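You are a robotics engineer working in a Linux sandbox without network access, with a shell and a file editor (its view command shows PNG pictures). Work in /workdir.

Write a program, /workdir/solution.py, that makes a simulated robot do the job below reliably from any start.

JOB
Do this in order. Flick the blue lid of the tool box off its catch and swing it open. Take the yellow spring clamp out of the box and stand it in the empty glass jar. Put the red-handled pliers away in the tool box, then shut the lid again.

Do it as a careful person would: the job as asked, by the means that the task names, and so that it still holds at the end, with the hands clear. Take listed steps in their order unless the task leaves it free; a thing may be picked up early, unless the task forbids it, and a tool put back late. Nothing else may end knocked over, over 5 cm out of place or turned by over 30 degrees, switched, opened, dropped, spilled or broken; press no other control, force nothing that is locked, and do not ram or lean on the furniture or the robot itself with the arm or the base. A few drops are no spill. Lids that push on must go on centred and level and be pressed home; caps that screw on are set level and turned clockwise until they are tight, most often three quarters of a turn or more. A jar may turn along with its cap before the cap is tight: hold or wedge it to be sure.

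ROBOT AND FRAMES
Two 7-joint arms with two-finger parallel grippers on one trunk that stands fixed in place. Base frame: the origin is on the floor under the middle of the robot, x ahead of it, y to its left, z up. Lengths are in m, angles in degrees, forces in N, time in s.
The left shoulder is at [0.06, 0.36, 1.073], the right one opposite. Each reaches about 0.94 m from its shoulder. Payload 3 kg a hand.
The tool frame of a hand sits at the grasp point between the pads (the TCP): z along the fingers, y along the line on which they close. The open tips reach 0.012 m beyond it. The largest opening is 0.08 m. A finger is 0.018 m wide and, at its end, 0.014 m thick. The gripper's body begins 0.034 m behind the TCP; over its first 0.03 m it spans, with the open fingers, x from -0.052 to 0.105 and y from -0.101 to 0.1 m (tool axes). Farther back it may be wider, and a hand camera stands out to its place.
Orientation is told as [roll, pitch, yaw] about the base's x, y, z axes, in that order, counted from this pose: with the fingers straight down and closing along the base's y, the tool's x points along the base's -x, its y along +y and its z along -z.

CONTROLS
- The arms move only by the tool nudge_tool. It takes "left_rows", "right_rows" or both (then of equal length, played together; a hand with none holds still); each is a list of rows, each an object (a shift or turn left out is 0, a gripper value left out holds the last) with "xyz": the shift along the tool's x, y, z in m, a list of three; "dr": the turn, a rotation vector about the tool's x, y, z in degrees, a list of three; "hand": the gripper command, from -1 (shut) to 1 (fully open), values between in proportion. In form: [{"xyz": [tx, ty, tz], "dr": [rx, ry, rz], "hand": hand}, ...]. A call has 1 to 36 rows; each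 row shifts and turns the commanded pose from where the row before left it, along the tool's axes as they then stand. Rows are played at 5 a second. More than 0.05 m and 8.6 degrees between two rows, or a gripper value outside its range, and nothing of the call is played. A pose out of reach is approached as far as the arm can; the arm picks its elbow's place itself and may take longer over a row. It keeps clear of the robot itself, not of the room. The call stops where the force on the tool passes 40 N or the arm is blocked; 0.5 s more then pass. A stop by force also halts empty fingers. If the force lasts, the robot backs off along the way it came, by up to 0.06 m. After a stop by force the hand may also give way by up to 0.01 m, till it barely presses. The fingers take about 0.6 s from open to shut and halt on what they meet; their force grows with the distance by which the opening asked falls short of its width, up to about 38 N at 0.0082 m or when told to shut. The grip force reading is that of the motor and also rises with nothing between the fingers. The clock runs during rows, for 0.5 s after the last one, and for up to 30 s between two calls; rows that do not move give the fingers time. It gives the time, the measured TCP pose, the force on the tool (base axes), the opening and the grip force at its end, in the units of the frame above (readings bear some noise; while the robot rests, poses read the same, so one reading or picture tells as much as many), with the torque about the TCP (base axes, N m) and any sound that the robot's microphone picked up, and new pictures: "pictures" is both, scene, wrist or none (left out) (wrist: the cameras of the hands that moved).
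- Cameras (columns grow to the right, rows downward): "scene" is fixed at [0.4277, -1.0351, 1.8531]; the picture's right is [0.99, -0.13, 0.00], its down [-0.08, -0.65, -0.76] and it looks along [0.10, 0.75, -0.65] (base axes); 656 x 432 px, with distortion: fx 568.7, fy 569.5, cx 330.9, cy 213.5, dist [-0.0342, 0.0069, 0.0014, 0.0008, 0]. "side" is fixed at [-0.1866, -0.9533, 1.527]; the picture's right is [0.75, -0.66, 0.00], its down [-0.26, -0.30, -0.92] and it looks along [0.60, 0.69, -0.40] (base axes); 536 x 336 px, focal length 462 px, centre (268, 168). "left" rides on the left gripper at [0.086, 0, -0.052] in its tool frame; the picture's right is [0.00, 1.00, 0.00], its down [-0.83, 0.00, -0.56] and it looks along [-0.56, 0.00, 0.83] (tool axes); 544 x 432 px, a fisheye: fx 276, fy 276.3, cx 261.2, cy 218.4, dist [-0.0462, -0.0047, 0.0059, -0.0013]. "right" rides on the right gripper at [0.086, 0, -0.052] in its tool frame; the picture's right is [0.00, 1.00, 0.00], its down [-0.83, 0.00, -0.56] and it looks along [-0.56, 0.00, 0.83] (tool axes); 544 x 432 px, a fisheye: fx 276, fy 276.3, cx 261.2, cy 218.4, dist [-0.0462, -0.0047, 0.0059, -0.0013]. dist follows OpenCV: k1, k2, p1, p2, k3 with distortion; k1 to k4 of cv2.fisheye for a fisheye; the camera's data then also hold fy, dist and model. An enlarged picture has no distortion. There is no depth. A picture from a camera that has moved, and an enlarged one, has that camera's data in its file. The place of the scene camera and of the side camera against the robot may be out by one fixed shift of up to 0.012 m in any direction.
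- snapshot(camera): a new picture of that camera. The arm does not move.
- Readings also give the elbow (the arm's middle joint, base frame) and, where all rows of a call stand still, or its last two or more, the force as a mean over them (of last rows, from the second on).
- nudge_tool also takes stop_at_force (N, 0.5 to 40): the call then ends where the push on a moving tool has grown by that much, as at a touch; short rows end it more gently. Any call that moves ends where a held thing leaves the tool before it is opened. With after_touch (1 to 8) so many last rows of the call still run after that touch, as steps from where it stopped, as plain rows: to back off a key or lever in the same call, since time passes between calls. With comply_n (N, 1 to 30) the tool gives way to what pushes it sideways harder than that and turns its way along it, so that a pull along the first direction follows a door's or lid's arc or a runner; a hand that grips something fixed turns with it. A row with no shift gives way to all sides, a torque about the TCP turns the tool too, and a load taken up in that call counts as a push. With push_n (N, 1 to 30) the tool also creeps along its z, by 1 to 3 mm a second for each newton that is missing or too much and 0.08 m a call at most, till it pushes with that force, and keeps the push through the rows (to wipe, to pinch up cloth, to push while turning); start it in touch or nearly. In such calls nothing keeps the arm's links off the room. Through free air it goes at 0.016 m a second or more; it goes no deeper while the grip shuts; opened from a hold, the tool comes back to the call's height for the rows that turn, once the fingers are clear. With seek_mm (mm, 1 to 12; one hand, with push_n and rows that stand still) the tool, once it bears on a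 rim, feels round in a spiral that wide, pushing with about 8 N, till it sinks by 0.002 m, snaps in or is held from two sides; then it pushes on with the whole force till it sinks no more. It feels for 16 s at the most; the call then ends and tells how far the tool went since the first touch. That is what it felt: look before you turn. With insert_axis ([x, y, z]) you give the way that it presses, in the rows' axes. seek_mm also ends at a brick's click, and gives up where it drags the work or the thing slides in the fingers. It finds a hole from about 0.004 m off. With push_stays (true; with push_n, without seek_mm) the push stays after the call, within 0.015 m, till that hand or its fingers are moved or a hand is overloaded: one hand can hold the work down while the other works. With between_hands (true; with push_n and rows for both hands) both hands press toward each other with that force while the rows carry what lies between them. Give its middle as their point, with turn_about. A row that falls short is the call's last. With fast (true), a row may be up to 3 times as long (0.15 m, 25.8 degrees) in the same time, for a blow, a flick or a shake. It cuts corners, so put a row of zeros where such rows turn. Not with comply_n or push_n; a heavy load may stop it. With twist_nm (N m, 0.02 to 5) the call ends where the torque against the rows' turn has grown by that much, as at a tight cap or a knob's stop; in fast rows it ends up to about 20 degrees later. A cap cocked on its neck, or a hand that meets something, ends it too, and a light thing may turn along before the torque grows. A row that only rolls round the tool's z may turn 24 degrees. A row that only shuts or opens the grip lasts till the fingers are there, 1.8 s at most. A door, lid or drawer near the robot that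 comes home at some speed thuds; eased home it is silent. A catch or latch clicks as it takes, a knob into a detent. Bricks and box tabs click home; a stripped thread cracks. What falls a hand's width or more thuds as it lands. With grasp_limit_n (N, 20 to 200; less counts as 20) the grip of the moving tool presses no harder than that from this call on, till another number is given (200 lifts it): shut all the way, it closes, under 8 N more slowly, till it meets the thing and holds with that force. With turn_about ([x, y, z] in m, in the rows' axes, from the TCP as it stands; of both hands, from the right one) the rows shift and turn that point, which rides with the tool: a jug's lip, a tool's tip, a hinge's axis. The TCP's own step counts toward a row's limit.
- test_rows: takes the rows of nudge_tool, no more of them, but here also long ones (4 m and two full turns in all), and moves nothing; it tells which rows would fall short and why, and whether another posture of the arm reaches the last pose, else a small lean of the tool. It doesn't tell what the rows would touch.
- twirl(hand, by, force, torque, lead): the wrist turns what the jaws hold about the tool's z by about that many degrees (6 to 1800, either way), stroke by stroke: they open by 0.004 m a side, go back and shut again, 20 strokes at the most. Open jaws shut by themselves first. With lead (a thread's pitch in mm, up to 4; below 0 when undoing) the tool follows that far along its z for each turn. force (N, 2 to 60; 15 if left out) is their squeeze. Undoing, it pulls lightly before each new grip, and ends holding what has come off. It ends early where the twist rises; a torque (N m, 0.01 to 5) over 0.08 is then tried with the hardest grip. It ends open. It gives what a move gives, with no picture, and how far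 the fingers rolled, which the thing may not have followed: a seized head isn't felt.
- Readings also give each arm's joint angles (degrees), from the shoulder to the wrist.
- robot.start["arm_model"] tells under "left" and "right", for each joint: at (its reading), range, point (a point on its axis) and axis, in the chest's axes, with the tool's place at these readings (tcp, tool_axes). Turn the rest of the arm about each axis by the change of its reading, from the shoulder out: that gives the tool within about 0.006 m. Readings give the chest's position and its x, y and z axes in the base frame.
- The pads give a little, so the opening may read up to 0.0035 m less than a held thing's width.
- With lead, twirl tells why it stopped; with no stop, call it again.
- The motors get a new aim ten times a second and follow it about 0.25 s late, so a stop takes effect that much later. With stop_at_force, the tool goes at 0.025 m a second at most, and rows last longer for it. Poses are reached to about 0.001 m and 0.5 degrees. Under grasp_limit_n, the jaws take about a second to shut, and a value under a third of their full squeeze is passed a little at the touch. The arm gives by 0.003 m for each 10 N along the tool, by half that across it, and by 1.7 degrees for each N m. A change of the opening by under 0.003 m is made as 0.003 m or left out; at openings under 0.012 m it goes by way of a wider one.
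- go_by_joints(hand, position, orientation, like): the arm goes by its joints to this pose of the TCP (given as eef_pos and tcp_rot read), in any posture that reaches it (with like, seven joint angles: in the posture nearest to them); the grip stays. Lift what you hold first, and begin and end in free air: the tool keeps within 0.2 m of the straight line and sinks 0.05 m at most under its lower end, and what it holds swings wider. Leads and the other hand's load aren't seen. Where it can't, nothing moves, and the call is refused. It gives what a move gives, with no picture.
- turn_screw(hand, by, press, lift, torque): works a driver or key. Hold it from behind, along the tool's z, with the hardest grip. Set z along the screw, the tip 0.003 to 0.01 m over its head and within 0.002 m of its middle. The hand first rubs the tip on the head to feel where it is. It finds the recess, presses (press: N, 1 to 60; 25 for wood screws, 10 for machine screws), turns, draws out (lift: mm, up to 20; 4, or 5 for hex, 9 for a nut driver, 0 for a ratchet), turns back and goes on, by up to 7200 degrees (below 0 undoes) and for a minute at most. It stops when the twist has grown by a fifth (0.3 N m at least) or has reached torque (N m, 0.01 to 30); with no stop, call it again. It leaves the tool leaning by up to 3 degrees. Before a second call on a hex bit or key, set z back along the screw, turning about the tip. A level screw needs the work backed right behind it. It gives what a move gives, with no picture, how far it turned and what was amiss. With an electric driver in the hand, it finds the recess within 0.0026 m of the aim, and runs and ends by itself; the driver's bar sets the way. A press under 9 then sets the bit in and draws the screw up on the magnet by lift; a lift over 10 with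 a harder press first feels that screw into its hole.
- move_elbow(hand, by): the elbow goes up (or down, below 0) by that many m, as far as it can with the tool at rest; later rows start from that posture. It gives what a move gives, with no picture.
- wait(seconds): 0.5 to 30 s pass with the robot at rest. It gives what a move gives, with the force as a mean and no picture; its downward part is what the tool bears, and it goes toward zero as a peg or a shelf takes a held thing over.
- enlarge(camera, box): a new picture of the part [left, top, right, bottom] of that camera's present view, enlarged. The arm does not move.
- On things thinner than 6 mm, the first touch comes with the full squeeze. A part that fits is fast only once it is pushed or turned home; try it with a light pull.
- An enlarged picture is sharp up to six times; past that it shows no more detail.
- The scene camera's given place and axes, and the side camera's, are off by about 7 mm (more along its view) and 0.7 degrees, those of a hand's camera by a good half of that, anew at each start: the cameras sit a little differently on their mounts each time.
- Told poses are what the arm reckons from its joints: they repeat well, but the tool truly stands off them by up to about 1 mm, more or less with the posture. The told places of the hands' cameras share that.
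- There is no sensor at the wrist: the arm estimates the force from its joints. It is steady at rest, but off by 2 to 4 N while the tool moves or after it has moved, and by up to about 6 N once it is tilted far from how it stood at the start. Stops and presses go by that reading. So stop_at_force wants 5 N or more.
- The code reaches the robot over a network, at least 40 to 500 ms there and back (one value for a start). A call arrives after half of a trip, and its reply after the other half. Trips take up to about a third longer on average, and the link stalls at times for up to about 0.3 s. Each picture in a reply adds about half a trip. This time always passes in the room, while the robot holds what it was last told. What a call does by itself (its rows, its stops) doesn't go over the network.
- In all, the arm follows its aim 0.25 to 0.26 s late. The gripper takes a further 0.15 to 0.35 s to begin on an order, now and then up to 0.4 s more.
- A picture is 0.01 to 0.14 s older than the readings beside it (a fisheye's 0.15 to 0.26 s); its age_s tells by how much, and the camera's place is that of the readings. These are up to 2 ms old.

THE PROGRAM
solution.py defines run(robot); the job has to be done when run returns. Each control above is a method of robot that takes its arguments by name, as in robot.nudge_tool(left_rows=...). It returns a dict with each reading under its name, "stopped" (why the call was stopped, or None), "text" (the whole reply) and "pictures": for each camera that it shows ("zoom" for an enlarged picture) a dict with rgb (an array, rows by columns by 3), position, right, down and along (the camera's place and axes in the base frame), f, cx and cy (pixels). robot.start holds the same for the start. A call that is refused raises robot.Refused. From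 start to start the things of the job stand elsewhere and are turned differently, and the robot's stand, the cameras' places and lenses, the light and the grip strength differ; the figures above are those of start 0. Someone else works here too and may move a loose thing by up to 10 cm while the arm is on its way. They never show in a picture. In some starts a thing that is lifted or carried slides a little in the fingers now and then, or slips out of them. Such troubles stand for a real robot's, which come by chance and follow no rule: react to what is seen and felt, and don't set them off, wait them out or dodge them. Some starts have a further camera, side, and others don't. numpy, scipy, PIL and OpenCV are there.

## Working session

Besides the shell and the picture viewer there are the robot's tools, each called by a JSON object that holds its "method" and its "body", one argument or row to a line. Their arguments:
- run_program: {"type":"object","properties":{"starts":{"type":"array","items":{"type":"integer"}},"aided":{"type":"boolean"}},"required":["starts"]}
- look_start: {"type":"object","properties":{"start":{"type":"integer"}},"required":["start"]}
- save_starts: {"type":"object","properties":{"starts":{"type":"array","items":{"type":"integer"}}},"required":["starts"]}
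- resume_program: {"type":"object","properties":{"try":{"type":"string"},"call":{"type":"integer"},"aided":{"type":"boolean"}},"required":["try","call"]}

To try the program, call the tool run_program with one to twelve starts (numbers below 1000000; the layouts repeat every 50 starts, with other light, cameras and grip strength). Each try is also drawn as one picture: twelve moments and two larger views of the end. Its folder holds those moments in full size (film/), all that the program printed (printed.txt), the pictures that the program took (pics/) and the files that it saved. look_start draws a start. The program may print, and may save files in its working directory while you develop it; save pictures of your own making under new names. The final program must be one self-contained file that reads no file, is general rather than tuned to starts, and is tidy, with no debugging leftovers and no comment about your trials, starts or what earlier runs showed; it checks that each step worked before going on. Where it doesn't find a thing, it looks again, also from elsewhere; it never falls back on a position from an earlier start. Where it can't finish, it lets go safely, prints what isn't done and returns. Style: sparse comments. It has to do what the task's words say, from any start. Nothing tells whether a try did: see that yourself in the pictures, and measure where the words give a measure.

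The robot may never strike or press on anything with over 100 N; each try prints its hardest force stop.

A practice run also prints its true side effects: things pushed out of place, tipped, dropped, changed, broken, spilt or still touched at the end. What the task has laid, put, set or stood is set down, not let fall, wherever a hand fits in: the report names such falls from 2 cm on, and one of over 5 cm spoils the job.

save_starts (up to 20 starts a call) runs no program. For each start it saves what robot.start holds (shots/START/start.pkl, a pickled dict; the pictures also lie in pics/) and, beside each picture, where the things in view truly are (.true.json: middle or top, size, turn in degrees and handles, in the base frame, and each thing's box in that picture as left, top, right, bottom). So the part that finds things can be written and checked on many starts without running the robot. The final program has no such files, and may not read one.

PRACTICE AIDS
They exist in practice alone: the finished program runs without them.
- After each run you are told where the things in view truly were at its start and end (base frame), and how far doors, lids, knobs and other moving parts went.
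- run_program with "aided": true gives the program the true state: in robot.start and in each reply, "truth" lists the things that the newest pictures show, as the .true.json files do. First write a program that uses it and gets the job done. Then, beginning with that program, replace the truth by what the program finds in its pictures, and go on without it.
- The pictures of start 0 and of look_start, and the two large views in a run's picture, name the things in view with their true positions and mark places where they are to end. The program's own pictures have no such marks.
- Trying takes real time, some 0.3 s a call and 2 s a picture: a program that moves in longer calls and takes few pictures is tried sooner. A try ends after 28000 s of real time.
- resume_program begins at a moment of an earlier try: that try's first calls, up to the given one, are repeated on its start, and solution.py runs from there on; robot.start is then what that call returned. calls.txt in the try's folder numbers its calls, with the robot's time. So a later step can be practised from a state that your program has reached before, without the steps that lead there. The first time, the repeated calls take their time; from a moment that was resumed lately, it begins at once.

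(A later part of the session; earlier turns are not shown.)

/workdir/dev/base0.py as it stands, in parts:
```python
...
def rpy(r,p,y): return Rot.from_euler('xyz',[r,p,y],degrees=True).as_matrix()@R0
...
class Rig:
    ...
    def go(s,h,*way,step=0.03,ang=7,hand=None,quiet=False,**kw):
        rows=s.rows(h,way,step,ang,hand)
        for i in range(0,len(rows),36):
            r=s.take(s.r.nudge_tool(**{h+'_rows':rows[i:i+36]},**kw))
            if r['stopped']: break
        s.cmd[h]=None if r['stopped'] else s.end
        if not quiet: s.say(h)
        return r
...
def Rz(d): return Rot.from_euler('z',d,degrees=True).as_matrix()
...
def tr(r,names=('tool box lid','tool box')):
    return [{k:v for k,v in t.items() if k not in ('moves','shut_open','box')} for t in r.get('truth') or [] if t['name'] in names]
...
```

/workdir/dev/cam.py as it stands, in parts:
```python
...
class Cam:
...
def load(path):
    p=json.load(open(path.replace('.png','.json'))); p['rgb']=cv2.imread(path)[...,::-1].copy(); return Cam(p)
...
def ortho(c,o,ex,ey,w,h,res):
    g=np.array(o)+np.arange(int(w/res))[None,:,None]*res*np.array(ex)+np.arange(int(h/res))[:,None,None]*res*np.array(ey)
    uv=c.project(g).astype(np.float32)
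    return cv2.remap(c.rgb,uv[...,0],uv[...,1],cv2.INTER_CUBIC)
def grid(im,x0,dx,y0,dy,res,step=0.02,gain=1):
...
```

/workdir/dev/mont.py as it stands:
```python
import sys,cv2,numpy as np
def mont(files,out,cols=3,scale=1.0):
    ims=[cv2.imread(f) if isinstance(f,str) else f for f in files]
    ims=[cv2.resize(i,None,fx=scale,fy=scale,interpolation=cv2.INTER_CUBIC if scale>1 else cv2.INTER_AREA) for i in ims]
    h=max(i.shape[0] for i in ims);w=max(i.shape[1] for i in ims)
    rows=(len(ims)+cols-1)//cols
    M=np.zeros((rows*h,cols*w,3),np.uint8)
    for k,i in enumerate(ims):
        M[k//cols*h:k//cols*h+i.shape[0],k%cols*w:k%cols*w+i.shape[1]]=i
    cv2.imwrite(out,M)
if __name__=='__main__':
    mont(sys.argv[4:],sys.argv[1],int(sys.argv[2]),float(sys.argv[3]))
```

{"method": "resume_program", "body": {
  "try": "runs/018_start0",
  "call": 44,
  "aided": true
}}

```text
start 0: the program ran to its end; ended at 116 s after 23 calls; force stops 0; side effects: none; picture: runs/019_start0/film.png
truly, at the start (base frame, m): tool box lid middle [0.679, 0.0, 0.987], turned to -0.0 degrees (shut 0.0, open 105.0); preserving jar middle [0.61, -0.373, 0.876], turned -143.0 degrees; pliers middle [0.56, 0.346, 0.828], turned 86.0 degrees; cheese safe right door middle [0.439, 0.57, 1.3], turned to 0.0 degrees (shut 0.0, open 95.0)
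truly, at the end (base frame, m): tool box lid middle [0.841, -0.002, 1.037], turned to 105.0 degrees (shut 0.0, open 105.0); spring clamp middle [0.628, -0.387, 0.911], turned 9.0 degrees; preserving jar middle [0.611, -0.374, 0.876], turned -143.0 degrees; pliers middle [0.56, 0.346, 0.828], turned 86.0 degrees; tool box top [0.666, -0.001, 0.824], turned -90.0 degrees; cheese safe right door middle [0.439, 0.57, 1.3], turned to 0.0 degrees (shut 0.0, open 95.0); left hot plate heat dial middle [0.793, -0.265, 0.863], turned to 210.0 degrees (shut 210.0, open 0.0)
truly, parts that move: tool box lid turns from 0 (shut) to 105 (open) degrees: -0 at the start, -0 to 105 on the way, 105 at the end; cheese safe right door turns from 0 (shut) to 95 (open) degrees: 0 at the start, 0 to 0 on the way, 0 at the end; jam table spoon drawer slides from 0 (shut) to 352 (open) mm: 0 at the start, 0 to 0 on the way, 0 at the end; left hot plate heat dial turns from 210 (shut) to 0 (open) degrees: 210 at the start, 210 to 210 on the way, 210 at the end; jam table lid drawer slides from 0 (shut) to 352 (open) mm: 0 at the start, 0 to 0 on the way, 0 at the end; jam table band drawer slides from 0 (shut) to 352 (open) mm: 0 at the start, 0 to 0 on the way, 0 at the end; right hot plate heat dial turns from 210 (shut) to 0 (open) degrees: 210 at the start, 210 to 210 on the way, 210 at the end
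}]
right 96.8 [0.604, -0.3789, 0.9686] [-0.2, -57.1, 44.8] F [0.2, 1.8, 1.3] op 0.0678 10.0 q [-16.5, 3.8, 6.3, 138.2, 93.8, 43.1, -133.1] None 
    [{'centre': [0.626, -0.387, 0.932], 'yaw': -41.0, 'tilt': 90, 'foot_top_z': [0.855, 1.009], 'handles': [[0.609, -0.37, 0.967]]}, {'centre': [0.61, -0.373, 0.876], 'yaw': -143.0, 'tilt': 0, 'foot_top_z': [0.82, 0.932]}]
right 99.8 [0.6042, -0.3788, 0.9535] [-0.3, -57.1, 44.8] F [-0.1, 1.8, 3.0] op 0.0678 9.3 q [-16.4, 5.8, 6.2, 137.9, 95.4, 43.1, -135.7] None 
    [{'centre': [0.626, -0.387, 0.917], 'yaw': -41.0, 'tilt': 90, 'foot_top_z': [0.84, 0.994], 'handles': [[0.609, -0.37, 0.952]]}, {'centre': [0.61, -0.373, 0.876], 'yaw': -143.0, 'tilt': 0, 'foot_top_z': [0.82, 0.932]}]
right 102.8 [0.6035, -0.3802, 0.9464] [-0.1, -57.1, 44.7] F [-1.3, -0.1, 3.2] op 0.0673 7.0 q [-16.5, 6.7, 6.1, 137.8, 96.0, 43.3, -136.7] stopped in row 6 (right hand): the force on the tool changed by as much as was asked; the commanded pose now lies on the row's line, as far along as the tool got 
    [{'centre': [0.629, -0.386, 0.912], 'yaw': 3.0, 'tilt': 96, 'foot_top_z': [0.834, 0.99], 'handles': [[0.609, -0.371, 0.946]]}, {'centre': [0.611, -0.373, 0.876], 'yaw': -143.0, 'tilt': 0, 'foot_top_z': [0.82, 0.933]}]
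right 106.3 [0.6037, -0.3792, 0.9467] [-0.2, -57.1, 44.8] F [-0.4, 0.1, 2.2] op 0.0801 0.0 q [-16.4, 6.7, 6.2, 137.8, 96.2, 43.1, -136.8] None 
    [{'centre': [0.628, -0.387, 0.911], 'yaw': 9.0, 'tilt': 96, 'foot_top_z': [0.833, 0.989], 'handles': [[0.609, -0.372, 0.946]]}, {'centre': [0.611, -0.374, 0.876], 'yaw': -143.0, 'tilt': 0, 'foot_top_z': [0.82, 0.932]}]
right 109.0 [0.576, -0.4075, 0.9468] [0.4, -56.8, 44.8] F [-0.3, 2.1, 1.9] op 0.0801 0.0 q [-18.9, 3.9, 3.6, 141.4, 92.0, 46.6, -136.9] None 
    [{'centre': [0.628, -0.387, 0.911], 'yaw': 9.0, 'tilt': 96, 'foot_top_z': [0.833, 0.989], 'handles': [[0.609, -0.372, 0.946]]}, {'centre': [0.611, -0.374, 0.876], 'yaw': -143.0, 'tilt': 0, 'foot_top_z': [0.82, 0.932]}]
right 111.6 [0.5474, -0.436, 1.0464] [0.4, -56.7, 44.7] F [-1.5, 1.3, 1.0] op 0.0801 0.0 q [-21.6, -11.8, 0.4, 144.6, 77.2, 51.9, -121.0] None 
    [{'centre': [0.628, -0.387, 0.911], 'yaw': 9.0, 'tilt': 96, 'foot_top_z': [0.833, 0.989], 'handles': [[0.609, -0.372, 0.946]]}, {'centre': [0.611, -0.374, 0.876], 'yaw': -143.0, 'tilt': 0, 'foot_top_z': [0.82, 0.932]}]
right 115.2 [0.5046, -0.2786, 1.1966] [0.4, -56.7, 44.6] F [0.1, 0.5, 1.2] op 0.0801 0.1 q [-15.1, -39.1, 14.4, 149.3, 73.0, 47.8, -88.4] None
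```

```bash
cd /workdir; cut -c1-250 runs/019_start0/printed.txt | head -12; python3 dev/mont.py /tmp/m2.png 4 0.7 runs/019_start0/pics/*right*.png runs/019_start0/pics/*zoom*.png
```

```text
right 82.6 [0.6036, -0.3799, 1.0991] [-0.2, -57.0, 44.7] F [-1.1, 1.6, 2.7] op 0.0678 9.5 q [-17.8, -10.8, 6.6, 137.0, 78.2, 46.1, -110.9] None 
    [{'centre': [0.625, -0.388, 1.062], 'yaw': -41.0, 'tilt': 90, 'foot_top_z': [0.985, 1.14], 'handles': [[0.608, -0.371, 1.097]]}, {'centre': [0.61, -0.373, 0.876], 'yaw': -143.0, 'tilt': 0, 'foot_top_z': [0.82, 0.932]}]
right 84.8 [0.6032, -0.3798, 1.0591] [-0.3, -57.2, 44.9] F [-1.0, 1.1, 1.5] op 0.0678 9.6 q [-17.2, -7.0, 6.4, 138.2, 83.0, 44.7, -117.8] None 
    [{'centre': [0.625, -0.388, 1.023], 'yaw': -41.0, 'tilt': 90, 'foot_top_z': [0.946, 1.1], 'handles': [[0.608, -0.371, 1.058]]}, {'centre': [0.61, -0.373, 0.876], 'yaw': -143.0, 'tilt': 0, 'foot_top_z': [0.82, 0.932]}]
right 89.5 [0.6038, -0.3793, 1.0189] [-0.3, -57.1, 44.9] F [-1.4, 1.6, 1.8] op 0.0678 9.1 q [-16.7, -2.5, 6.4, 138.6, 87.8, 43.6, -124.6] None 
    [{'centre': [0.626, -0.388, 0.982], 'yaw': -41.0, 'tilt': 90, 'foot_top_z': [0.905, 1.059], 'handles': [[0.608, -0.37, 1.017]]}, {'centre': [0.61, -0.373, 0.876], 'yaw': -143.0, 'tilt': 0, 'foot_top_z': [0.82, 0.932]}]
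right 93.6 [0.6038, -0.3794, 0.9882] [-0.2, -57.1, 44.8] F [-1.3, 2.0, 3.0] op 0.0678 9.5 q [-16.5, 1.2, 6.3, 138.5, 91.4, 43.2, -129.8] None 
    [{'centre': [0.626, -0.388, 0.952], 'yaw': -41.0, 'tilt': 90, 'foot_top_z': [0.875, 1.029], 'handles': [[0.609, -0.37, 0.987]]}, {'centre': [0.61, -0.373, 0.876], 'yaw': -143.0, 'tilt': 0, 'foot_top_z': [0.82, 0.932]}]
right 96.8 [0.604, -0.3789, 0.9686] [-0.2, -57.1, 44.8] F [0.2, 1.8, 1.3] op 0.0678 10.0 q [-16.5, 3.8, 6.3, 138.2, 93.8, 43.1, -133.1] None 
    [{'centre': [0.626, -0.387, 0.932], 'yaw': -41.0, 'tilt': 90, 'foot_top_z': [0.855, 1.009], 'handles': [[0.609, -0.37, 0.967]]}, {'centre': [0.61, -0.373, 0.876], 'yaw': -143.0, 'tilt': 0, 'foot_top_z': [0.82, 0.932]}]
right 99.8 [0.6042, -0.3788, 0.9535] [-0.3, -57.1, 44.8] F [-0.1, 1.8, 3.0] op 0.0678 9.3 q [-16.4, 5.8, 6.2, 137.9, 95.4, 43.1, -135.7] None 
    [{'centre': [0.626, -0.387, 0.917], 'yaw': -41.0, 'tilt': 90, 'foot_top_z': [0.84, 0.994], 'handles': [[0.609, -0.37, 0.952]]}, {'centre': [0.61, -0.373, 0.876], 'yaw': -143.0, 'tilt': 0, 'foot_top_z': [0.82, 0.932]}]
```

View /tmp/m2.png

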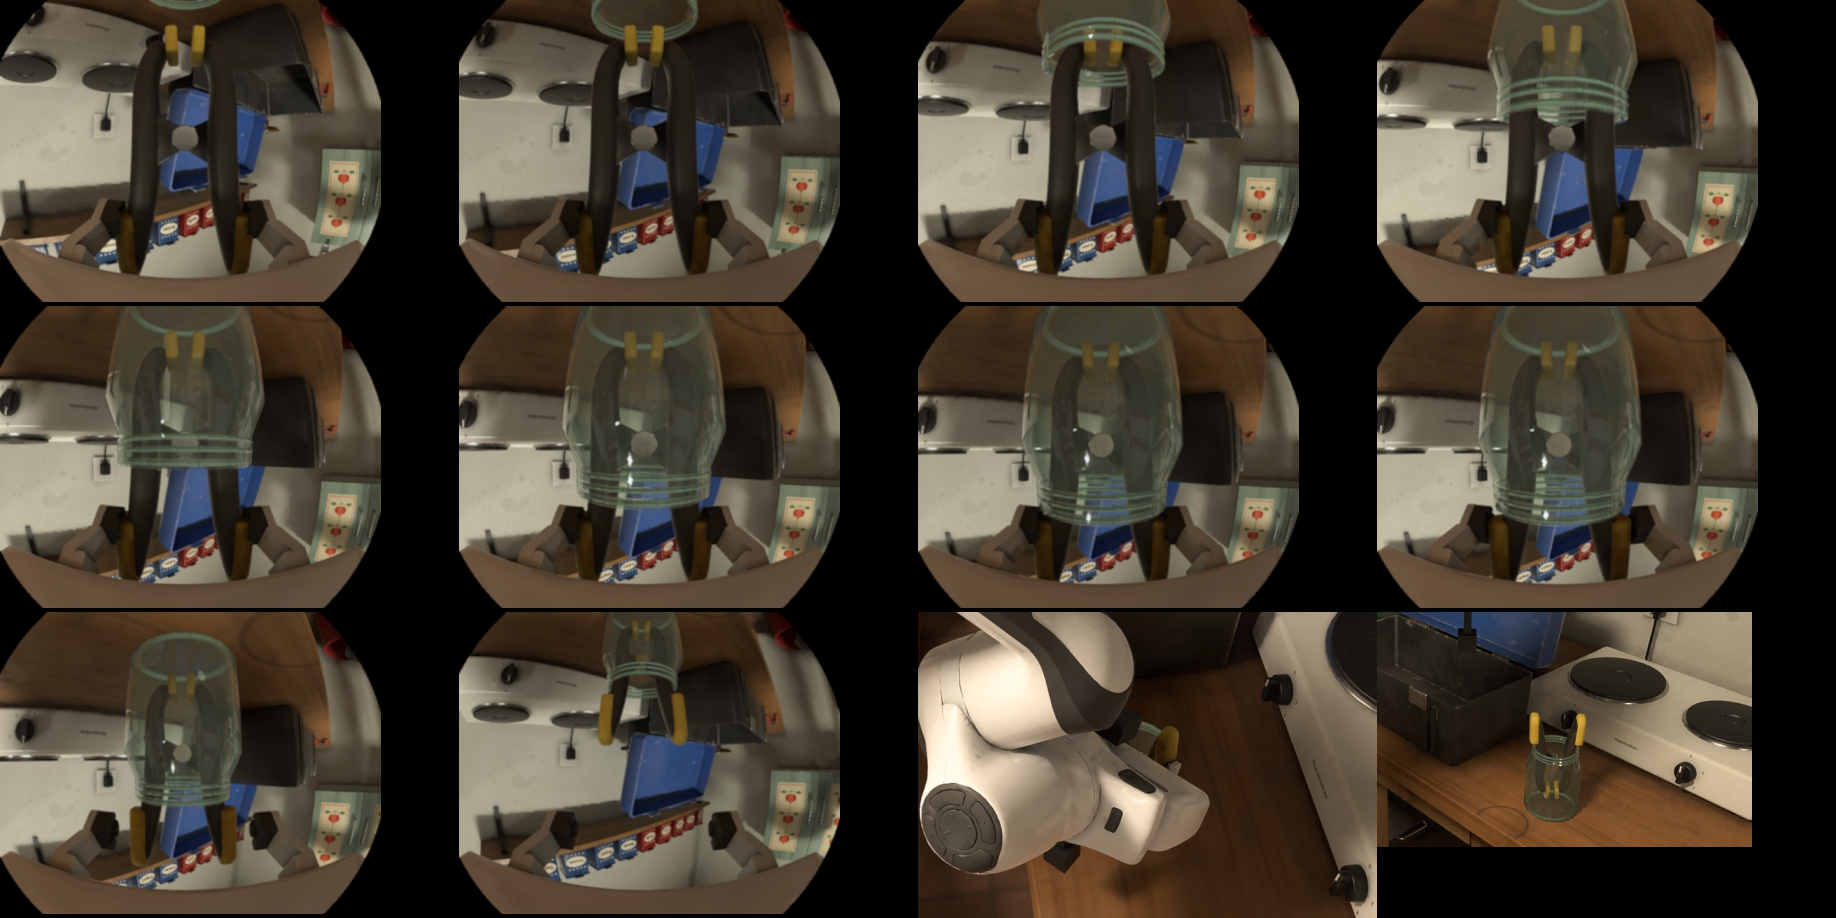

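```bash
cd /workdir; tail -3 runs/019_start0/calls.txt; cat > dev/e16.py <<'E'
import warnings; warnings.simplefilter('ignore')
def run(robot):
    g=Rig(robot)
    def st(c='left',names=('tool box','pliers')):
        r=robot.snapshot(camera=c)
        t=tr(r,names); print('   ',[{k:v for k,v in x.items() if k not in('size','name')} for x in t if 'centre' in x]); return t
    g.go('right',([0.45,-0.4,1.25],Rz(45)@rpy(0,-57,0)))
    V=rpy(0,0,0)
    g.go('left',([0.62,0.05,1.1],V),hand=-1); st()
    g.go('left',([0.666,0.05,1.0],V)); st()
    g.go('left',([0.666,0.0,0.925],V)); st()
    g.go('left',([0.60,0.0,0.925],V))
    g.go('left',([0.574,0.0,0.925],V),step=0.003); st()
    g.go('left',([0.73,0.0,0.925],V))
    g.go('left',([0.752,0.0,0.925],V),step=0.003); st()
    g.go('left',([0.66,0.0,0.925],V),([0.66,0.0,1.05],V),([0.6,0.3,1.05],V),hand=1); st()
    R=rpy(0,0,86)
    g.go('left',([0.555,0.33,1.0],R)); st()
    g.go('left',([0.555,0.33,0.9],R)); st()
E
cat dev/base0.py dev/e16.py > solution.py
```

```text
65 112.2 s snapshot
66 115.2 s nudge_tool
67 115.7 s enlarge
```

{"method": "resume_program", "body": {
  "try": "runs/019_start0",
  "call": 66,
  "aided": true
}}

```text
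start 0: the program ran to its end; ended at 152 s after 19 calls; force stops 0; side effects: none; picture: runs/020_start0/film.png
truly, at the start (base frame, m): tool box lid middle [0.679, 0.0, 0.987], turned to -0.0 degrees (shut 0.0, open 105.0); preserving jar middle [0.61, -0.373, 0.876], turned -143.0 degrees; pliers middle [0.56, 0.346, 0.828], turned 86.0 degrees; cheese safe right door middle [0.439, 0.57, 1.3], turned to 0.0 degrees (shut 0.0, open 95.0)
truly, at the end (base frame, m): tool box lid middle [0.839, -0.002, 1.037], turned to 105.0 degrees (shut 0.0, open 105.0); spring clamp middle [0.628, -0.387, 0.911], turned 9.0 degrees; preserving jar middle [0.611, -0.374, 0.876], turned -143.0 degrees; pliers middle [0.56, 0.346, 0.828], turned 86.0 degrees; tool box top [0.664, -0.001, 0.824], turned -90.0 degrees; 500 g brass weight middle [0.78, 0.452, 0.847], turned -90.0 degrees; jam table lid drawer middle [0.759, 0.271, 0.715], slid to 0.0 (shut 0.0, open 0.352); 200 g brass weight middle [0.78, 0.514, 0.84], turned -90.0 degrees; 100 g brass weight middle [0.78, 0.576, 0.836], turned -90.0 degrees; tool box middle [0.664, -0.001, 0.882], turned -90.0 degrees; 50 g brass weight middle [0.78, 0.638, 0.833], turned -90.0 degrees; balance weights pan middle [0.95, 0.452, 0.931], turned to -0.0 degrees (shut -9.0, open 9.0); 20 g brass weight middle [0.78, 0.7, 0.829], turned -90.0 degrees
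truly, parts that move: tool box lid turns from 0 (shut) to 105 (open) degrees: -0 at the start, -0 to 105 on the way, 105 at the end; cheese safe right door turns from 0 (shut) to 95 (open) degrees: 0 at the start, 0 to 0 on the way, 0 at the end; left hot plate heat dial turns from 210 (shut) to 0 (open) degrees: 210 at the start, 210 to 210 on the way, 210 at the end; right hot plate heat dial turns from 210 (shut) to 0 (open) degrees: 210 at the start, 210 to 210 on the way, 210 at the end; jam table band drawer slides from 0 (shut) to 352 (open) mm: 0 at the start, 0 to 0 on the way, 0 at the end; jam table spoon drawer slides from 0 (shut) to 352 (open) mm: 0 at the start, 0 to 0 on the way, 0 at the end; slow cooker heat dial turns from 210 (shut) to 0 (open) degrees: 210 at the start, 210 to 210 on the way, 210 at the end; jam table lid drawer slides from 0 (shut) to 352 (open) mm: 0 at the start, 0 to 0 on the way, 0 at the end
306, 0.827]]}, {'centre': [0.666, -0.001, 0.882], 'yaw': -90.0, 'tilt': 0, 'foot_top_z': [0.82, 0.943]}]
left 125.8 [0.6654, 0.0001, 0.9261] [0.1, -0.2, 0.0] F [-1.4, 0.0, -0.4] op 0.0 29.4 q [23.9, 36.2, 8.5, 88.4, -6.3, 55.8, 34.3] None 
    [{'centre': [0.56, 0.346, 0.828], 'yaw': 86.0, 'tilt': 1, 'foot_top_z': [0.818, 0.837], 'handles': [[0.55, 0.306, 0.827]]}, {'centre': [0.666, -0.001, 0.882], 'yaw': -90.0, 'tilt': 0, 'foot_top_z': [0.82, 0.943]}]
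left 128.2 [0.5992, 0.0004, 0.9248] [0.1, -0.3, 0.0] F [-0.6, -1.1, -0.1] op 0.0 29.6 q [25.1, 26.7, 9.5, 104.3, -5.9, 49.3, 37.5] None 
left 131.1 [0.5745, 0.0008, 0.926] [0.0, -0.4, 0.0] F [3.7, -1.0, 1.2] op 0.0 29.3 q [25.6, 23.4, 10.0, 109.4, -5.7, 47.4, 38.7] None 
    [{'centre': [0.56, 0.346, 0.828], 'yaw': 86.0, 'tilt': 1, 'foot_top_z': [0.818, 0.837], 'handles': [[0.55, 0.306, 0.827]]}, {'centre': [0.664, -0.001, 0.882], 'yaw': -90.0, 'tilt': 0, 'foot_top_z': [0.82, 0.943]}]
left 134.1 [0.7289, 0.0007, 0.925] [0.1, -0.1, 0.0] F [-1.8, -0.5, 0.5] op 0.0 29.6 q [23.4, 48.0, 7.4, 67.9, -6.2, 64.4, 31.0] None 
left 136.8 [0.7517, 0.0005, 0.9255] [0.1, -0.1, 0.0] F [-0.9, -0.7, -0.6] op 0.0 29.8 q [23.5, 53.8, 7.0, 57.5, -6.2, 68.9, 29.9] None 
    [{'centre': [0.56, 0.346, 0.828], 'yaw': 86.0, 'tilt': 1, 'foot_top_z': [0.818, 0.837], 'handles': [[0.55, 0.306, 0.827]]}, {'centre': [0.664, -0.001, 0.882], 'yaw': -90.0, 'tilt': 0, 'foot_top_z': [0.82, 0.943]}]
left 143.3 [0.5987, 0.2993, 1.0502] [0.1, -0.2, 0.0] F [-0.9, 0.3, -0.5] op 0.0796 0.0 q [6.8, 0.2, -0.3, 121.5, -0.1, 58.1, 6.5] None 
    [{'centre': [0.56, 0.346, 0.828], 'yaw': 86.0, 'tilt': 1, 'foot_top_z': [0.818, 0.837], 'handles': [[0.55, 0.306, 0.827]]}, {'centre': [0.664, -0.001, 0.882], 'yaw': -90.0, 'tilt': 0, 'foot_top_z': [0.82, 0.943]}]
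left 147.8 [0.5545, 0.3294, 1.0009] [0.1, 0.1, 86.1] F [-0.8, -0.6, 0.9] op 0.0796 0.0 q [3.8, -3.7, -0.2, 134.1, 0.1, 49.7, 89.5] None 
    [{'centre': [0.56, 0.346, 0.828], 'yaw': 86.0, 'tilt': 1, 'foot_top_z': [0.818, 0.837], 'handles': [[0.55, 0.306, 0.827]]}, {'centre': [0.664, -0.001, 0.882], 'yaw': -90.0, 'tilt': 0, 'foot_top_z': [0.82, 0.943]}]
left 151.2 [0.5542, 0.3303, 0.9019] [0.1, 0.1, 86.1] F [-0.3, -1.0, -0.6] op 0.0796 0.0 q [3.7, 6.9, -0.2, 138.2, 0.1, 35.0, 89.4] None 
    [{'centre': [0.56, 0.346, 0.828], 'yaw': 86.0, 'tilt': 1, 'foot_top_z': [0.818, 0.837], 'handles': [[0.55, 0.306, 0.827]]}, {'centre': [0.664, -0.001, 0.882], 'yaw': -90.0, 'tilt': 0, 'foot_top_z': [0.82, 0.943]}]
```

```bash
cd /workdir; cut -c1-280 runs/020_start0/printed.txt | head -12; python3 dev/mont.py /tmp/m2.png 3 0.9 runs/020_start0/pics/*left*.png
```

```text
right 117.2 [0.4496, -0.4008, 1.25] [-0.4, -57.3, 45.4] F [-1.0, 2.0, 1.4] op 0.0801 0.0 q [-22.6, -45.1, -2.6, 146.4, 57.2, 66.3, -88.7] None 
left 120.5 [0.6191, 0.0498, 1.1009] [0.1, -0.2, 0.0] F [-1.9, -0.4, 0.7] op 0.0 29.3 q [20.5, 15.2, 9.7, 94.4, -2.9, 70.6, 30.8] None 
    [{'centre': [0.56, 0.346, 0.828], 'yaw': 86.0, 'tilt': 1, 'foot_top_z': [0.818, 0.837], 'handles': [[0.55, 0.306, 0.827]]}, {'centre': [0.666, -0.001, 0.882], 'yaw': -90.0, 'tilt': 0, 'foot_top_z': [0.82, 0.943]}]
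left 123.2 [0.6653, 0.0501, 1.0004] [0.1, -0.2, 0.0] F [-1.0, -0.3, 0.6] op 0.0 28.8 q [20.0, 26.8, 8.5, 92.1, -4.5, 61.3, 29.8] None 
    [{'centre': [0.56, 0.346, 0.828], 'yaw': 86.0, 'tilt': 1, 'foot_top_z': [0.818, 0.837], 'handles': [[0.55, 0.306, 0.827]]}, {'centre': [0.666, -0.001, 0.882], 'yaw': -90.0, 'tilt': 0, 'foot_top_z': [0.82, 0.943]}]
left 125.8 [0.6654, 0.0001, 0.9261] [0.1, -0.2, 0.0] F [-1.4, 0.0, -0.4] op 0.0 29.4 q [23.9, 36.2, 8.5, 88.4, -6.3, 55.8, 34.3] None 
    [{'centre': [0.56, 0.346, 0.828], 'yaw': 86.0, 'tilt': 1, 'foot_top_z': [0.818, 0.837], 'handles': [[0.55, 0.306, 0.827]]}, {'centre': [0.666, -0.001, 0.882], 'yaw': -90.0, 'tilt': 0, 'foot_top_z': [0.82, 0.943]}]
left 128.2 [0.5992, 0.0004, 0.9248] [0.1, -0.3, 0.0] F [-0.6, -1.1, -0.1] op 0.0 29.6 q [25.1, 26.7, 9.5, 104.3, -5.9, 49.3, 37.5] None 
left 131.1 [0.5745, 0.0008, 0.926] [0.0, -0.4, 0.0] F [3.7, -1.0, 1.2] op 0.0 29.3 q [25.6, 23.4, 10.0, 109.4, -5.7, 47.4, 38.7] None 
    [{'centre': [0.56, 0.346, 0.828], 'yaw': 86.0, 'tilt': 1, 'foot_top_z': [0.818, 0.837], 'handles': [[0.55, 0.306, 0.827]]}, {'centre': [0.664, -0.001, 0.882], 'yaw': -90.0, 'tilt': 0, 'foot_top_z': [0.82, 0.943]}]
left 134.1 [0.7289, 0.0007, 0.925] [0.1, -0.1, 0.0] F [-1.8, -0.5, 0.5] op 0.0 29.6 q [23.4, 48.0, 7.4, 67.9, -6.2, 64.4, 31.0] None 
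left 136.8 [0.7517, 0.0005, 0.9255] [0.1, -0.1, 0.0] F [-0.9, -0.7, -0.6] op 0.0 29.8 q [23.5, 53.8, 7.0, 57.5, -6.2, 68.9, 29.9] None 
```

View /tmp/m2.png

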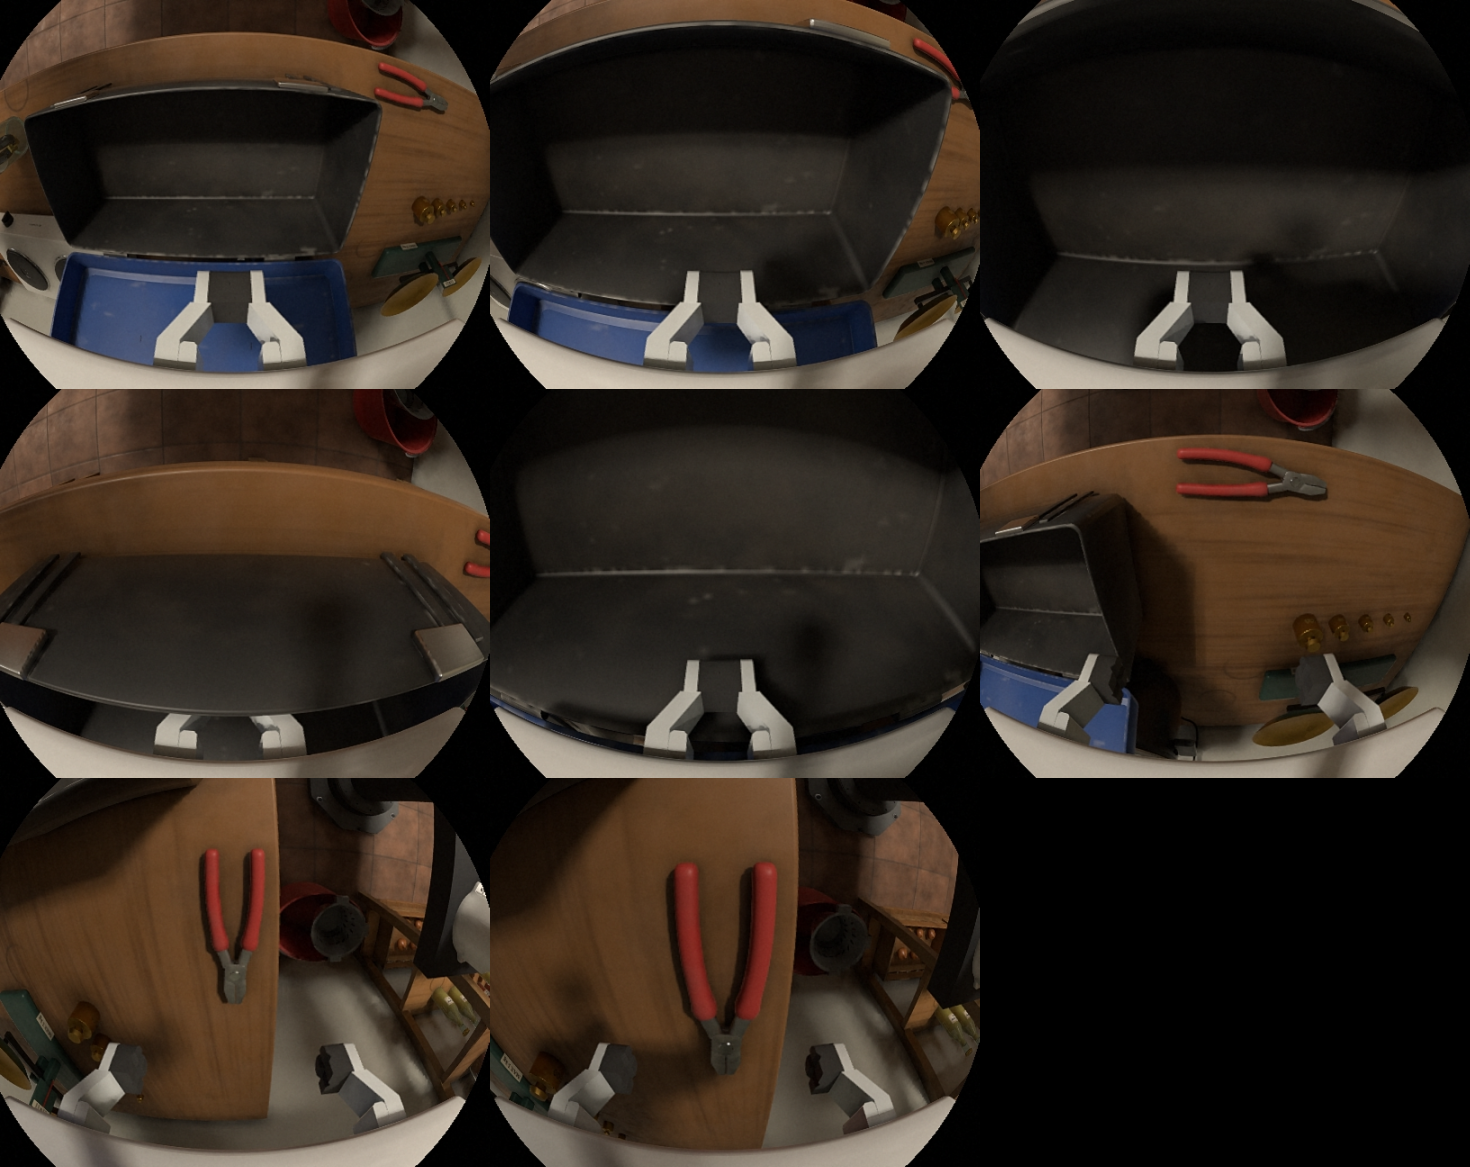

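```bash
cd /workdir; cat > /tmp/t.py <<'E'
import sys,pickle; sys.path.insert(0,'dev')
from cam import *; from base0 import *
np.set_printoptions(precision=4,suppress=True,linewidth=200)
ims=[]
for s in range(50):
    st=pickle.load(open(f'shots/{s}/start.pkl','rb'))
    for h in ('right','left'):
        c=Cam(st['pictures'][h]); p=np.array(st[h+'_eef_pos']); R=rpy(*st[h+'_tcp_rot'])
        if s<8: print(s,h,p,st[h+'_tcp_rot'],R.T@(c.pos-p),(c.A@R)[2],c.f,c.c,c.k,c.rgb.shape)
        if s<12:
            im=ortho(c,p+R@[0.035,-0.08,0.0],R@[0,1,0],R@[-1,0,0],0.16,0.13,0.00033)
            ims.append(im)
rows=[np.hstack(ims[i:i+4]) for i in range(0,24,4)]
cv2.imwrite('/tmp/m.png',cv2.resize(np.vstack(rows)[...,::-1],None,fx=0.75,fy=0.75,interpolation=cv2.INTER_AREA))
E
python3 /tmp/t.py
```

```text
0 right [ 0.4733 -0.2457  1.3052] [0.0, 0.0, -0.1] [ 0.0867  0.     -0.0518] [-0.562   0.0014  0.8271] [276.  276.3] [261.2 218.4] [-0.0462 -0.0047  0.0059 -0.0013] (432, 544, 3)
0 left [0.5028 0.1799 1.3775] [0.0, 0.0, -0.1] [ 0.0857 -0.0005 -0.0514] [-0.5623  0.0013  0.8269] [276.  276.3] [261.2 218.4] [-0.0462 -0.0047  0.0059 -0.0013] (432, 544, 3)
1 right [ 0.5495 -0.1612  1.3233] [0.0, -0.1, 0.0] [ 0.0864  0.     -0.0516] [-0.5618  0.0001  0.8272] [276.  276.3] [261.2 218.4] [-0.0462 -0.0047  0.0059 -0.0013] (432, 544, 3)
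1 left [0.587  0.2964 1.3147] [0.0, 0.0, 0.0] [ 0.0866  0.0008 -0.0515] [-0.5615  0.      0.8275] [276.  276.3] [261.2 218.4] [-0.0462 -0.0047  0.0059 -0.0013] (432, 544, 3)
2 right [ 0.4404 -0.2041  1.3312] [0.0, 0.0, 0.0] [ 0.0867 -0.0001 -0.0519] [-0.5607  0.0012  0.828 ] [276.  276.3] [261.2 218.4] [-0.0462 -0.0047  0.0059 -0.0013] (432, 544, 3)
2 left [0.4975 0.2313 1.3404] [0.0, 0.0, 0.0] [ 0.0849  0.0003 -0.0511] [-0.5604  0.0018  0.8282] [276.  276.3] [261.2 218.4] [-0.0462 -0.0047  0.0059 -0.0013] (432, 544, 3)
3 right [ 0.5064 -0.1888  1.3513] [0.0, 0.0, 0.0] [ 0.0865 -0.0001 -0.0518] [-0.562   0.0005  0.8271] [276.  276.3] [261.2 218.4] [-0.0462 -0.0047  0.0059 -0.0013] (432, 544, 3)
3 left [0.4253 0.2322 1.3931] [0.0, 0.0, -0.1] [ 0.0855  0.0008 -0.0513] [-0.5625  0.0006  0.8268] [276.  276.3] [261.2 218.4] [-0.0462 -0.0047  0.0059 -0.0013] (432, 544, 3)
4 right [ 0.4638 -0.1427  1.3405] [0.0, 0.0, 0.0] [ 0.0861 -0.0001 -0.0519] [-0.5627  0.0007  0.8266] [276.  276.3] [261.2 218.4] [-0.0462 -0.0047  0.0059 -0.0013] (432, 544, 3)
4 left [0.5283 0.2857 1.3197] [0.0, 0.0, 0.2] [ 0.0863  0.0007 -0.0513] [-0.5626  0.0004  0.8268] [276.  276.3] [261.2 218.4] [-0.0462 -0.0047  0.0059 -0.0013] (432, 544, 3)
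5 right [ 0.4996 -0.2595  1.3911] [0.0, 0.1, 0.0] [ 0.0868  0.0001 -0.0518] [-0.5638 -0.0003  0.8259] [276.  276.3] [261.2 218.4] [-0.0462 -0.0047  0.0059 -0.0013] (432, 544, 3)
5 left [0.4562 0.1645 1.2908] [0.1, 0.1, -0.1] [ 0.0855  0.     -0.0515] [-0.5633 -0.0005  0.8262] [276.  276.3] [261.2 218.4] [-0.0462 -0.0047  0.0059 -0.0013] (432, 544, 3)
6 right [ 0.4752 -0.2259  1.3901] [0.0, -0.1, 0.0] [ 0.0865  0.0001 -0.052 ] [-0.5624 -0.0001  0.8269] [276.  276.3] [261.2 218.4] [-0.0462 -0.0047  0.0059 -0.0013] (432, 544, 3)
6 left [0.4503 0.1812 1.365 ] [0.0, 0.0, 0.0] [ 0.0859  0.0009 -0.0517] [-0.5624 -0.0004  0.8269] [276.  276.3] [261.2 218.4] [-0.0462 -0.0047  0.0059 -0.0013] (432, 544, 3)
7 right [ 0.4443 -0.1932  1.3852] [0.0, 0.1, 0.2] [ 0.0866  0.0003 -0.0518] [-0.5616  0.0006  0.8274] [276.  276.3] [261.2 218.4] [-0.0462 -0.0047  0.0059 -0.0013] (432, 544, 3)
7 left [0.4652 0.1377 1.3612] [0.0, 0.0, 0.0] [ 0.0858 -0.0011 -0.0515] [-0.5611  0.001   0.8278] [276.  276.3] [261.2 218.4] [-0.0462 -0.0047  0.0059 -0.0013] (432, 544, 3)
```

View /tmp/m.png

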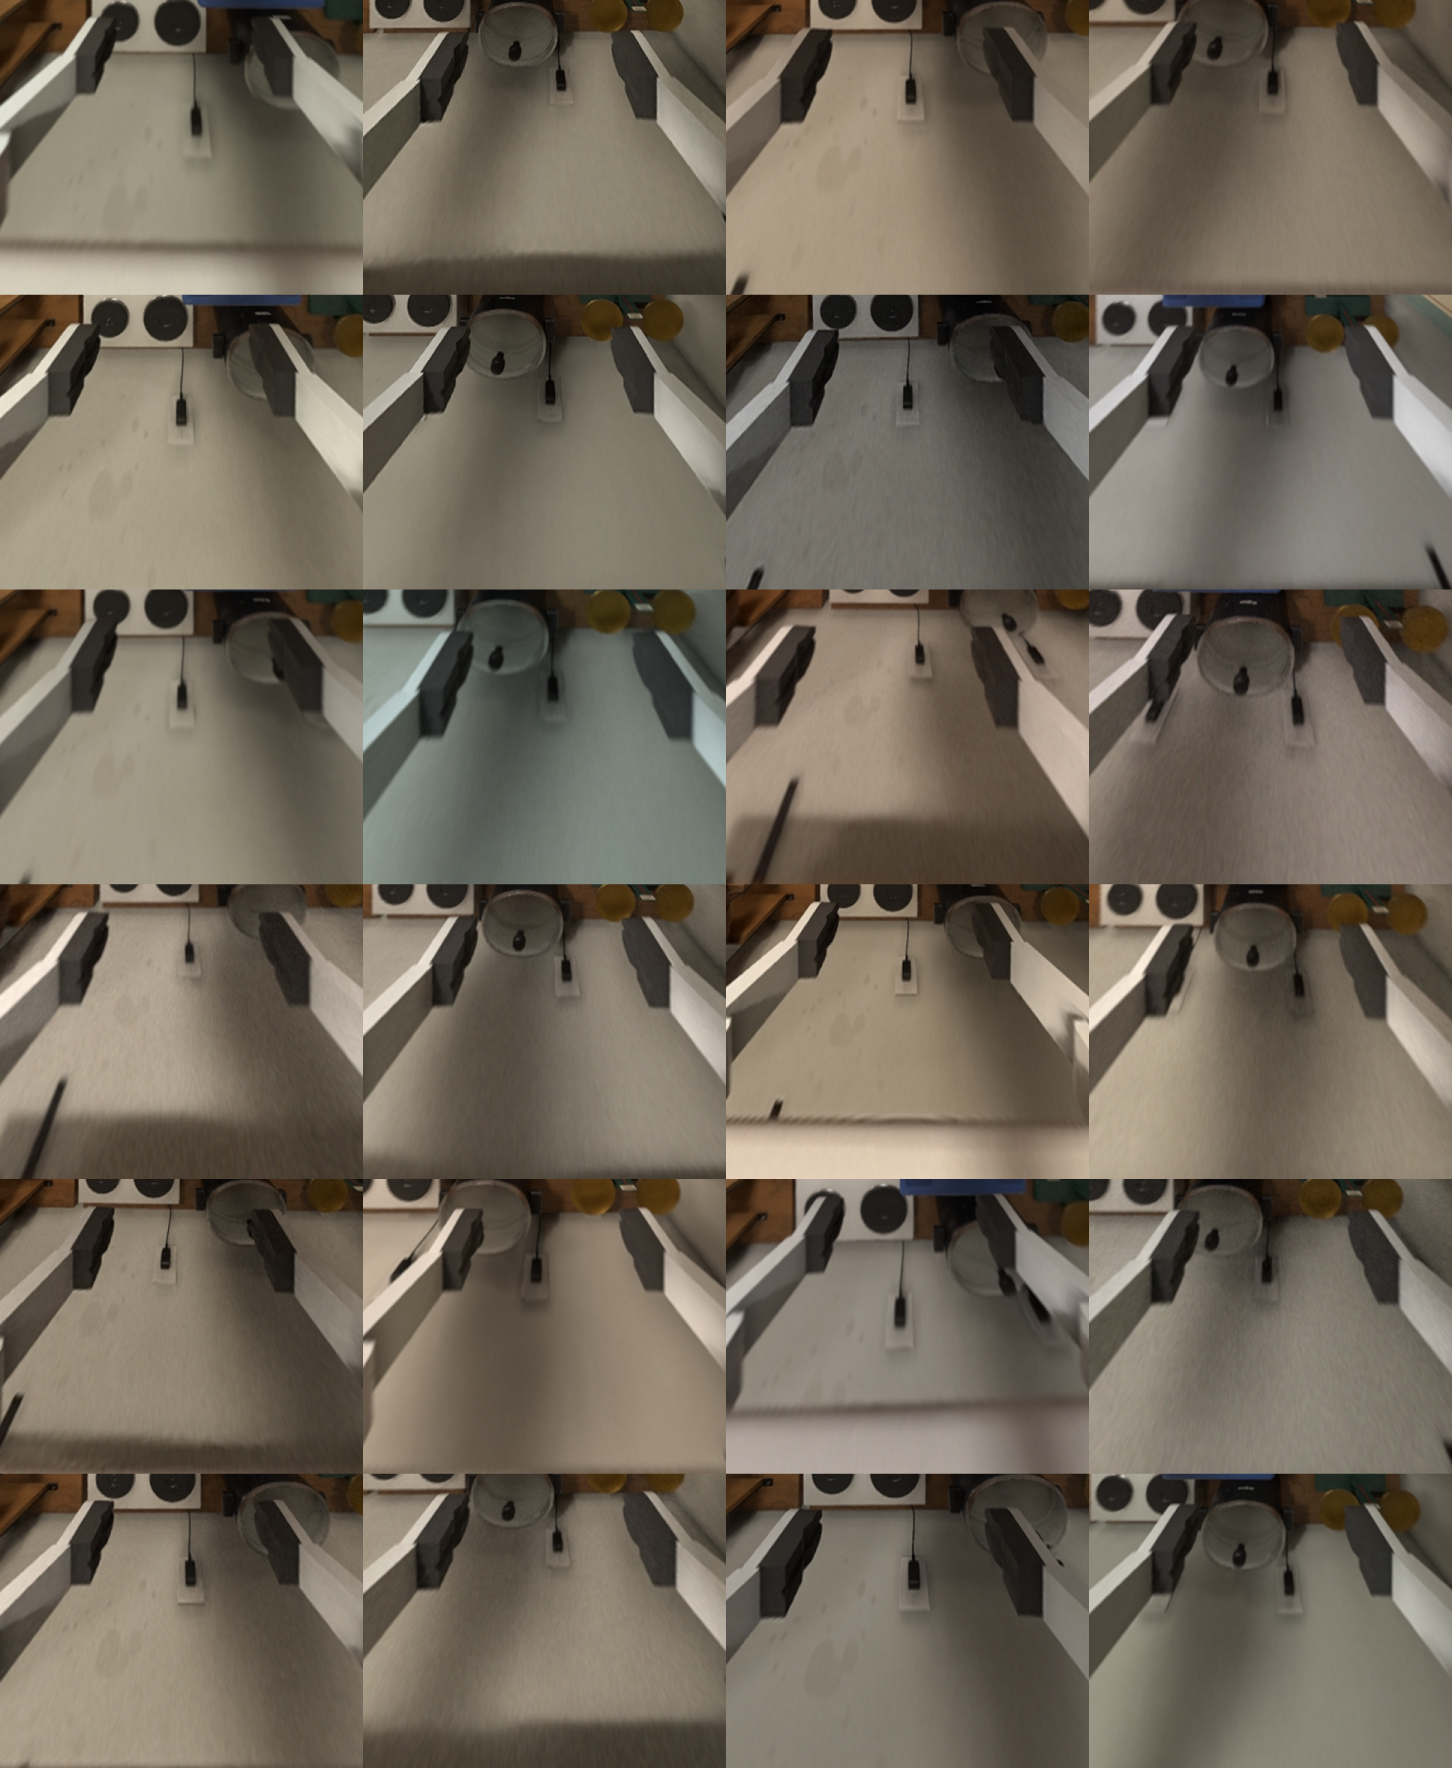

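```bash
cd /workdir; cat > /tmp/t.py <<'E'
import sys,pickle; sys.path.insert(0,'dev')
from cam import *; from base0 import *
np.set_printoptions(precision=4,suppress=True,linewidth=200)
# congeal finger patches in raw pixels
G=[]
for s in range(50):
    st=pickle.load(open(f'shots/{s}/start.pkl','rb'))
    for h in ('right','left'):
        G.append(np.log(st['pictures'][h]['rgb'].astype(np.float32).mean(2)+8))
G=np.array(G)
def hp(g): return cv2.GaussianBlur(g,(0,0),1)-cv2.GaussianBlur(g,(0,0),5)
out=[]
for (x0,x1) in ((105,175),(345,420)):
    y0,y1=285,360; m=32
    T=hp(G[1])[y0:y1,x0:x1]
    for it in range(4):
        D=[];S=[]
        for g in G:
            r=cv2.matchTemplate(hp(g)[y0-m:y1+m,x0-m:x1+m],T,cv2.TM_CCOEFF_NORMED)
            _,v,_,l=cv2.minMaxLoc(r); D.append(np.array(l)-m); S.append(v)
        D=np.array(D,float); D0=D.mean(0); D-=D0
        W=np.array([cv2.warpAffine(g,np.array([[1,0,-d[0]],[0,1,-d[1]]]),(544,432),borderMode=cv2.BORDER_REPLICATE) for g,d in zip(G,D)])
        M=np.median(W-W[:,y0:y1,x0:x1].mean((1,2))[:,None,None],0); T=hp(M)[y0:y1,x0:x1]
    print(D0,D.std(0),np.abs(D).max(0),np.sort(S)[:8])
    out.append(M); np.save(f'/tmp/D{x0}.npy',D)
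M=np.hstack([out[0][:,:261],out[1][:,261:]]); np.save('/tmp/M.npy',M)
im=np.clip((M+1)*120,0,255).astype(np.uint8)[260:410,50:470]
im=cv2.cvtColor(cv2.resize(im,None,fx=4,fy=4,interpolation=cv2.INTER_CUBIC),cv2.COLOR_GRAY2BGR)
st=pickle.load(open(f'shots/0/start.pkl','rb')); p=dict(st['pictures']['left'])
p.update(position=[0.0864,0,-0.0517],right=[0,1,0],down=[-0.827,0,-0.562],along=[-0.562,0,0.827]); p['rgb']=np.repeat(np.clip((M+1)*120,0,255).astype(np.uint8)[...,None],3,2)
c=Cam(p); res=0.0001
o=grid(ortho(c,[0.0088,-0.084,0.02],[0,1,0],[0,0,-1],0.168,0.06,res),-0.084,1,0.02,-1,res,0.005)
cv2.imwrite('/tmp/m.png',np.vstack([im,o[:,:1680] if o.shape[1]>=1680 else np.pad(o,((0,0),(0,1680-o.shape[1]),(0,0)))]))
E
python3 /tmp/t.py
```

```text
[-0.14  0.26] [7.6577 6.3113] [19.86 18.26] [0.5424 0.5472 0.569  0.578  0.5856 0.5881 0.5912 0.6018]
[0.04 0.18] [7.8917 6.6504] [20.04 19.18] [0.5852 0.6035 0.6039 0.6347 0.639  0.6636 0.6665 0.6686]
```

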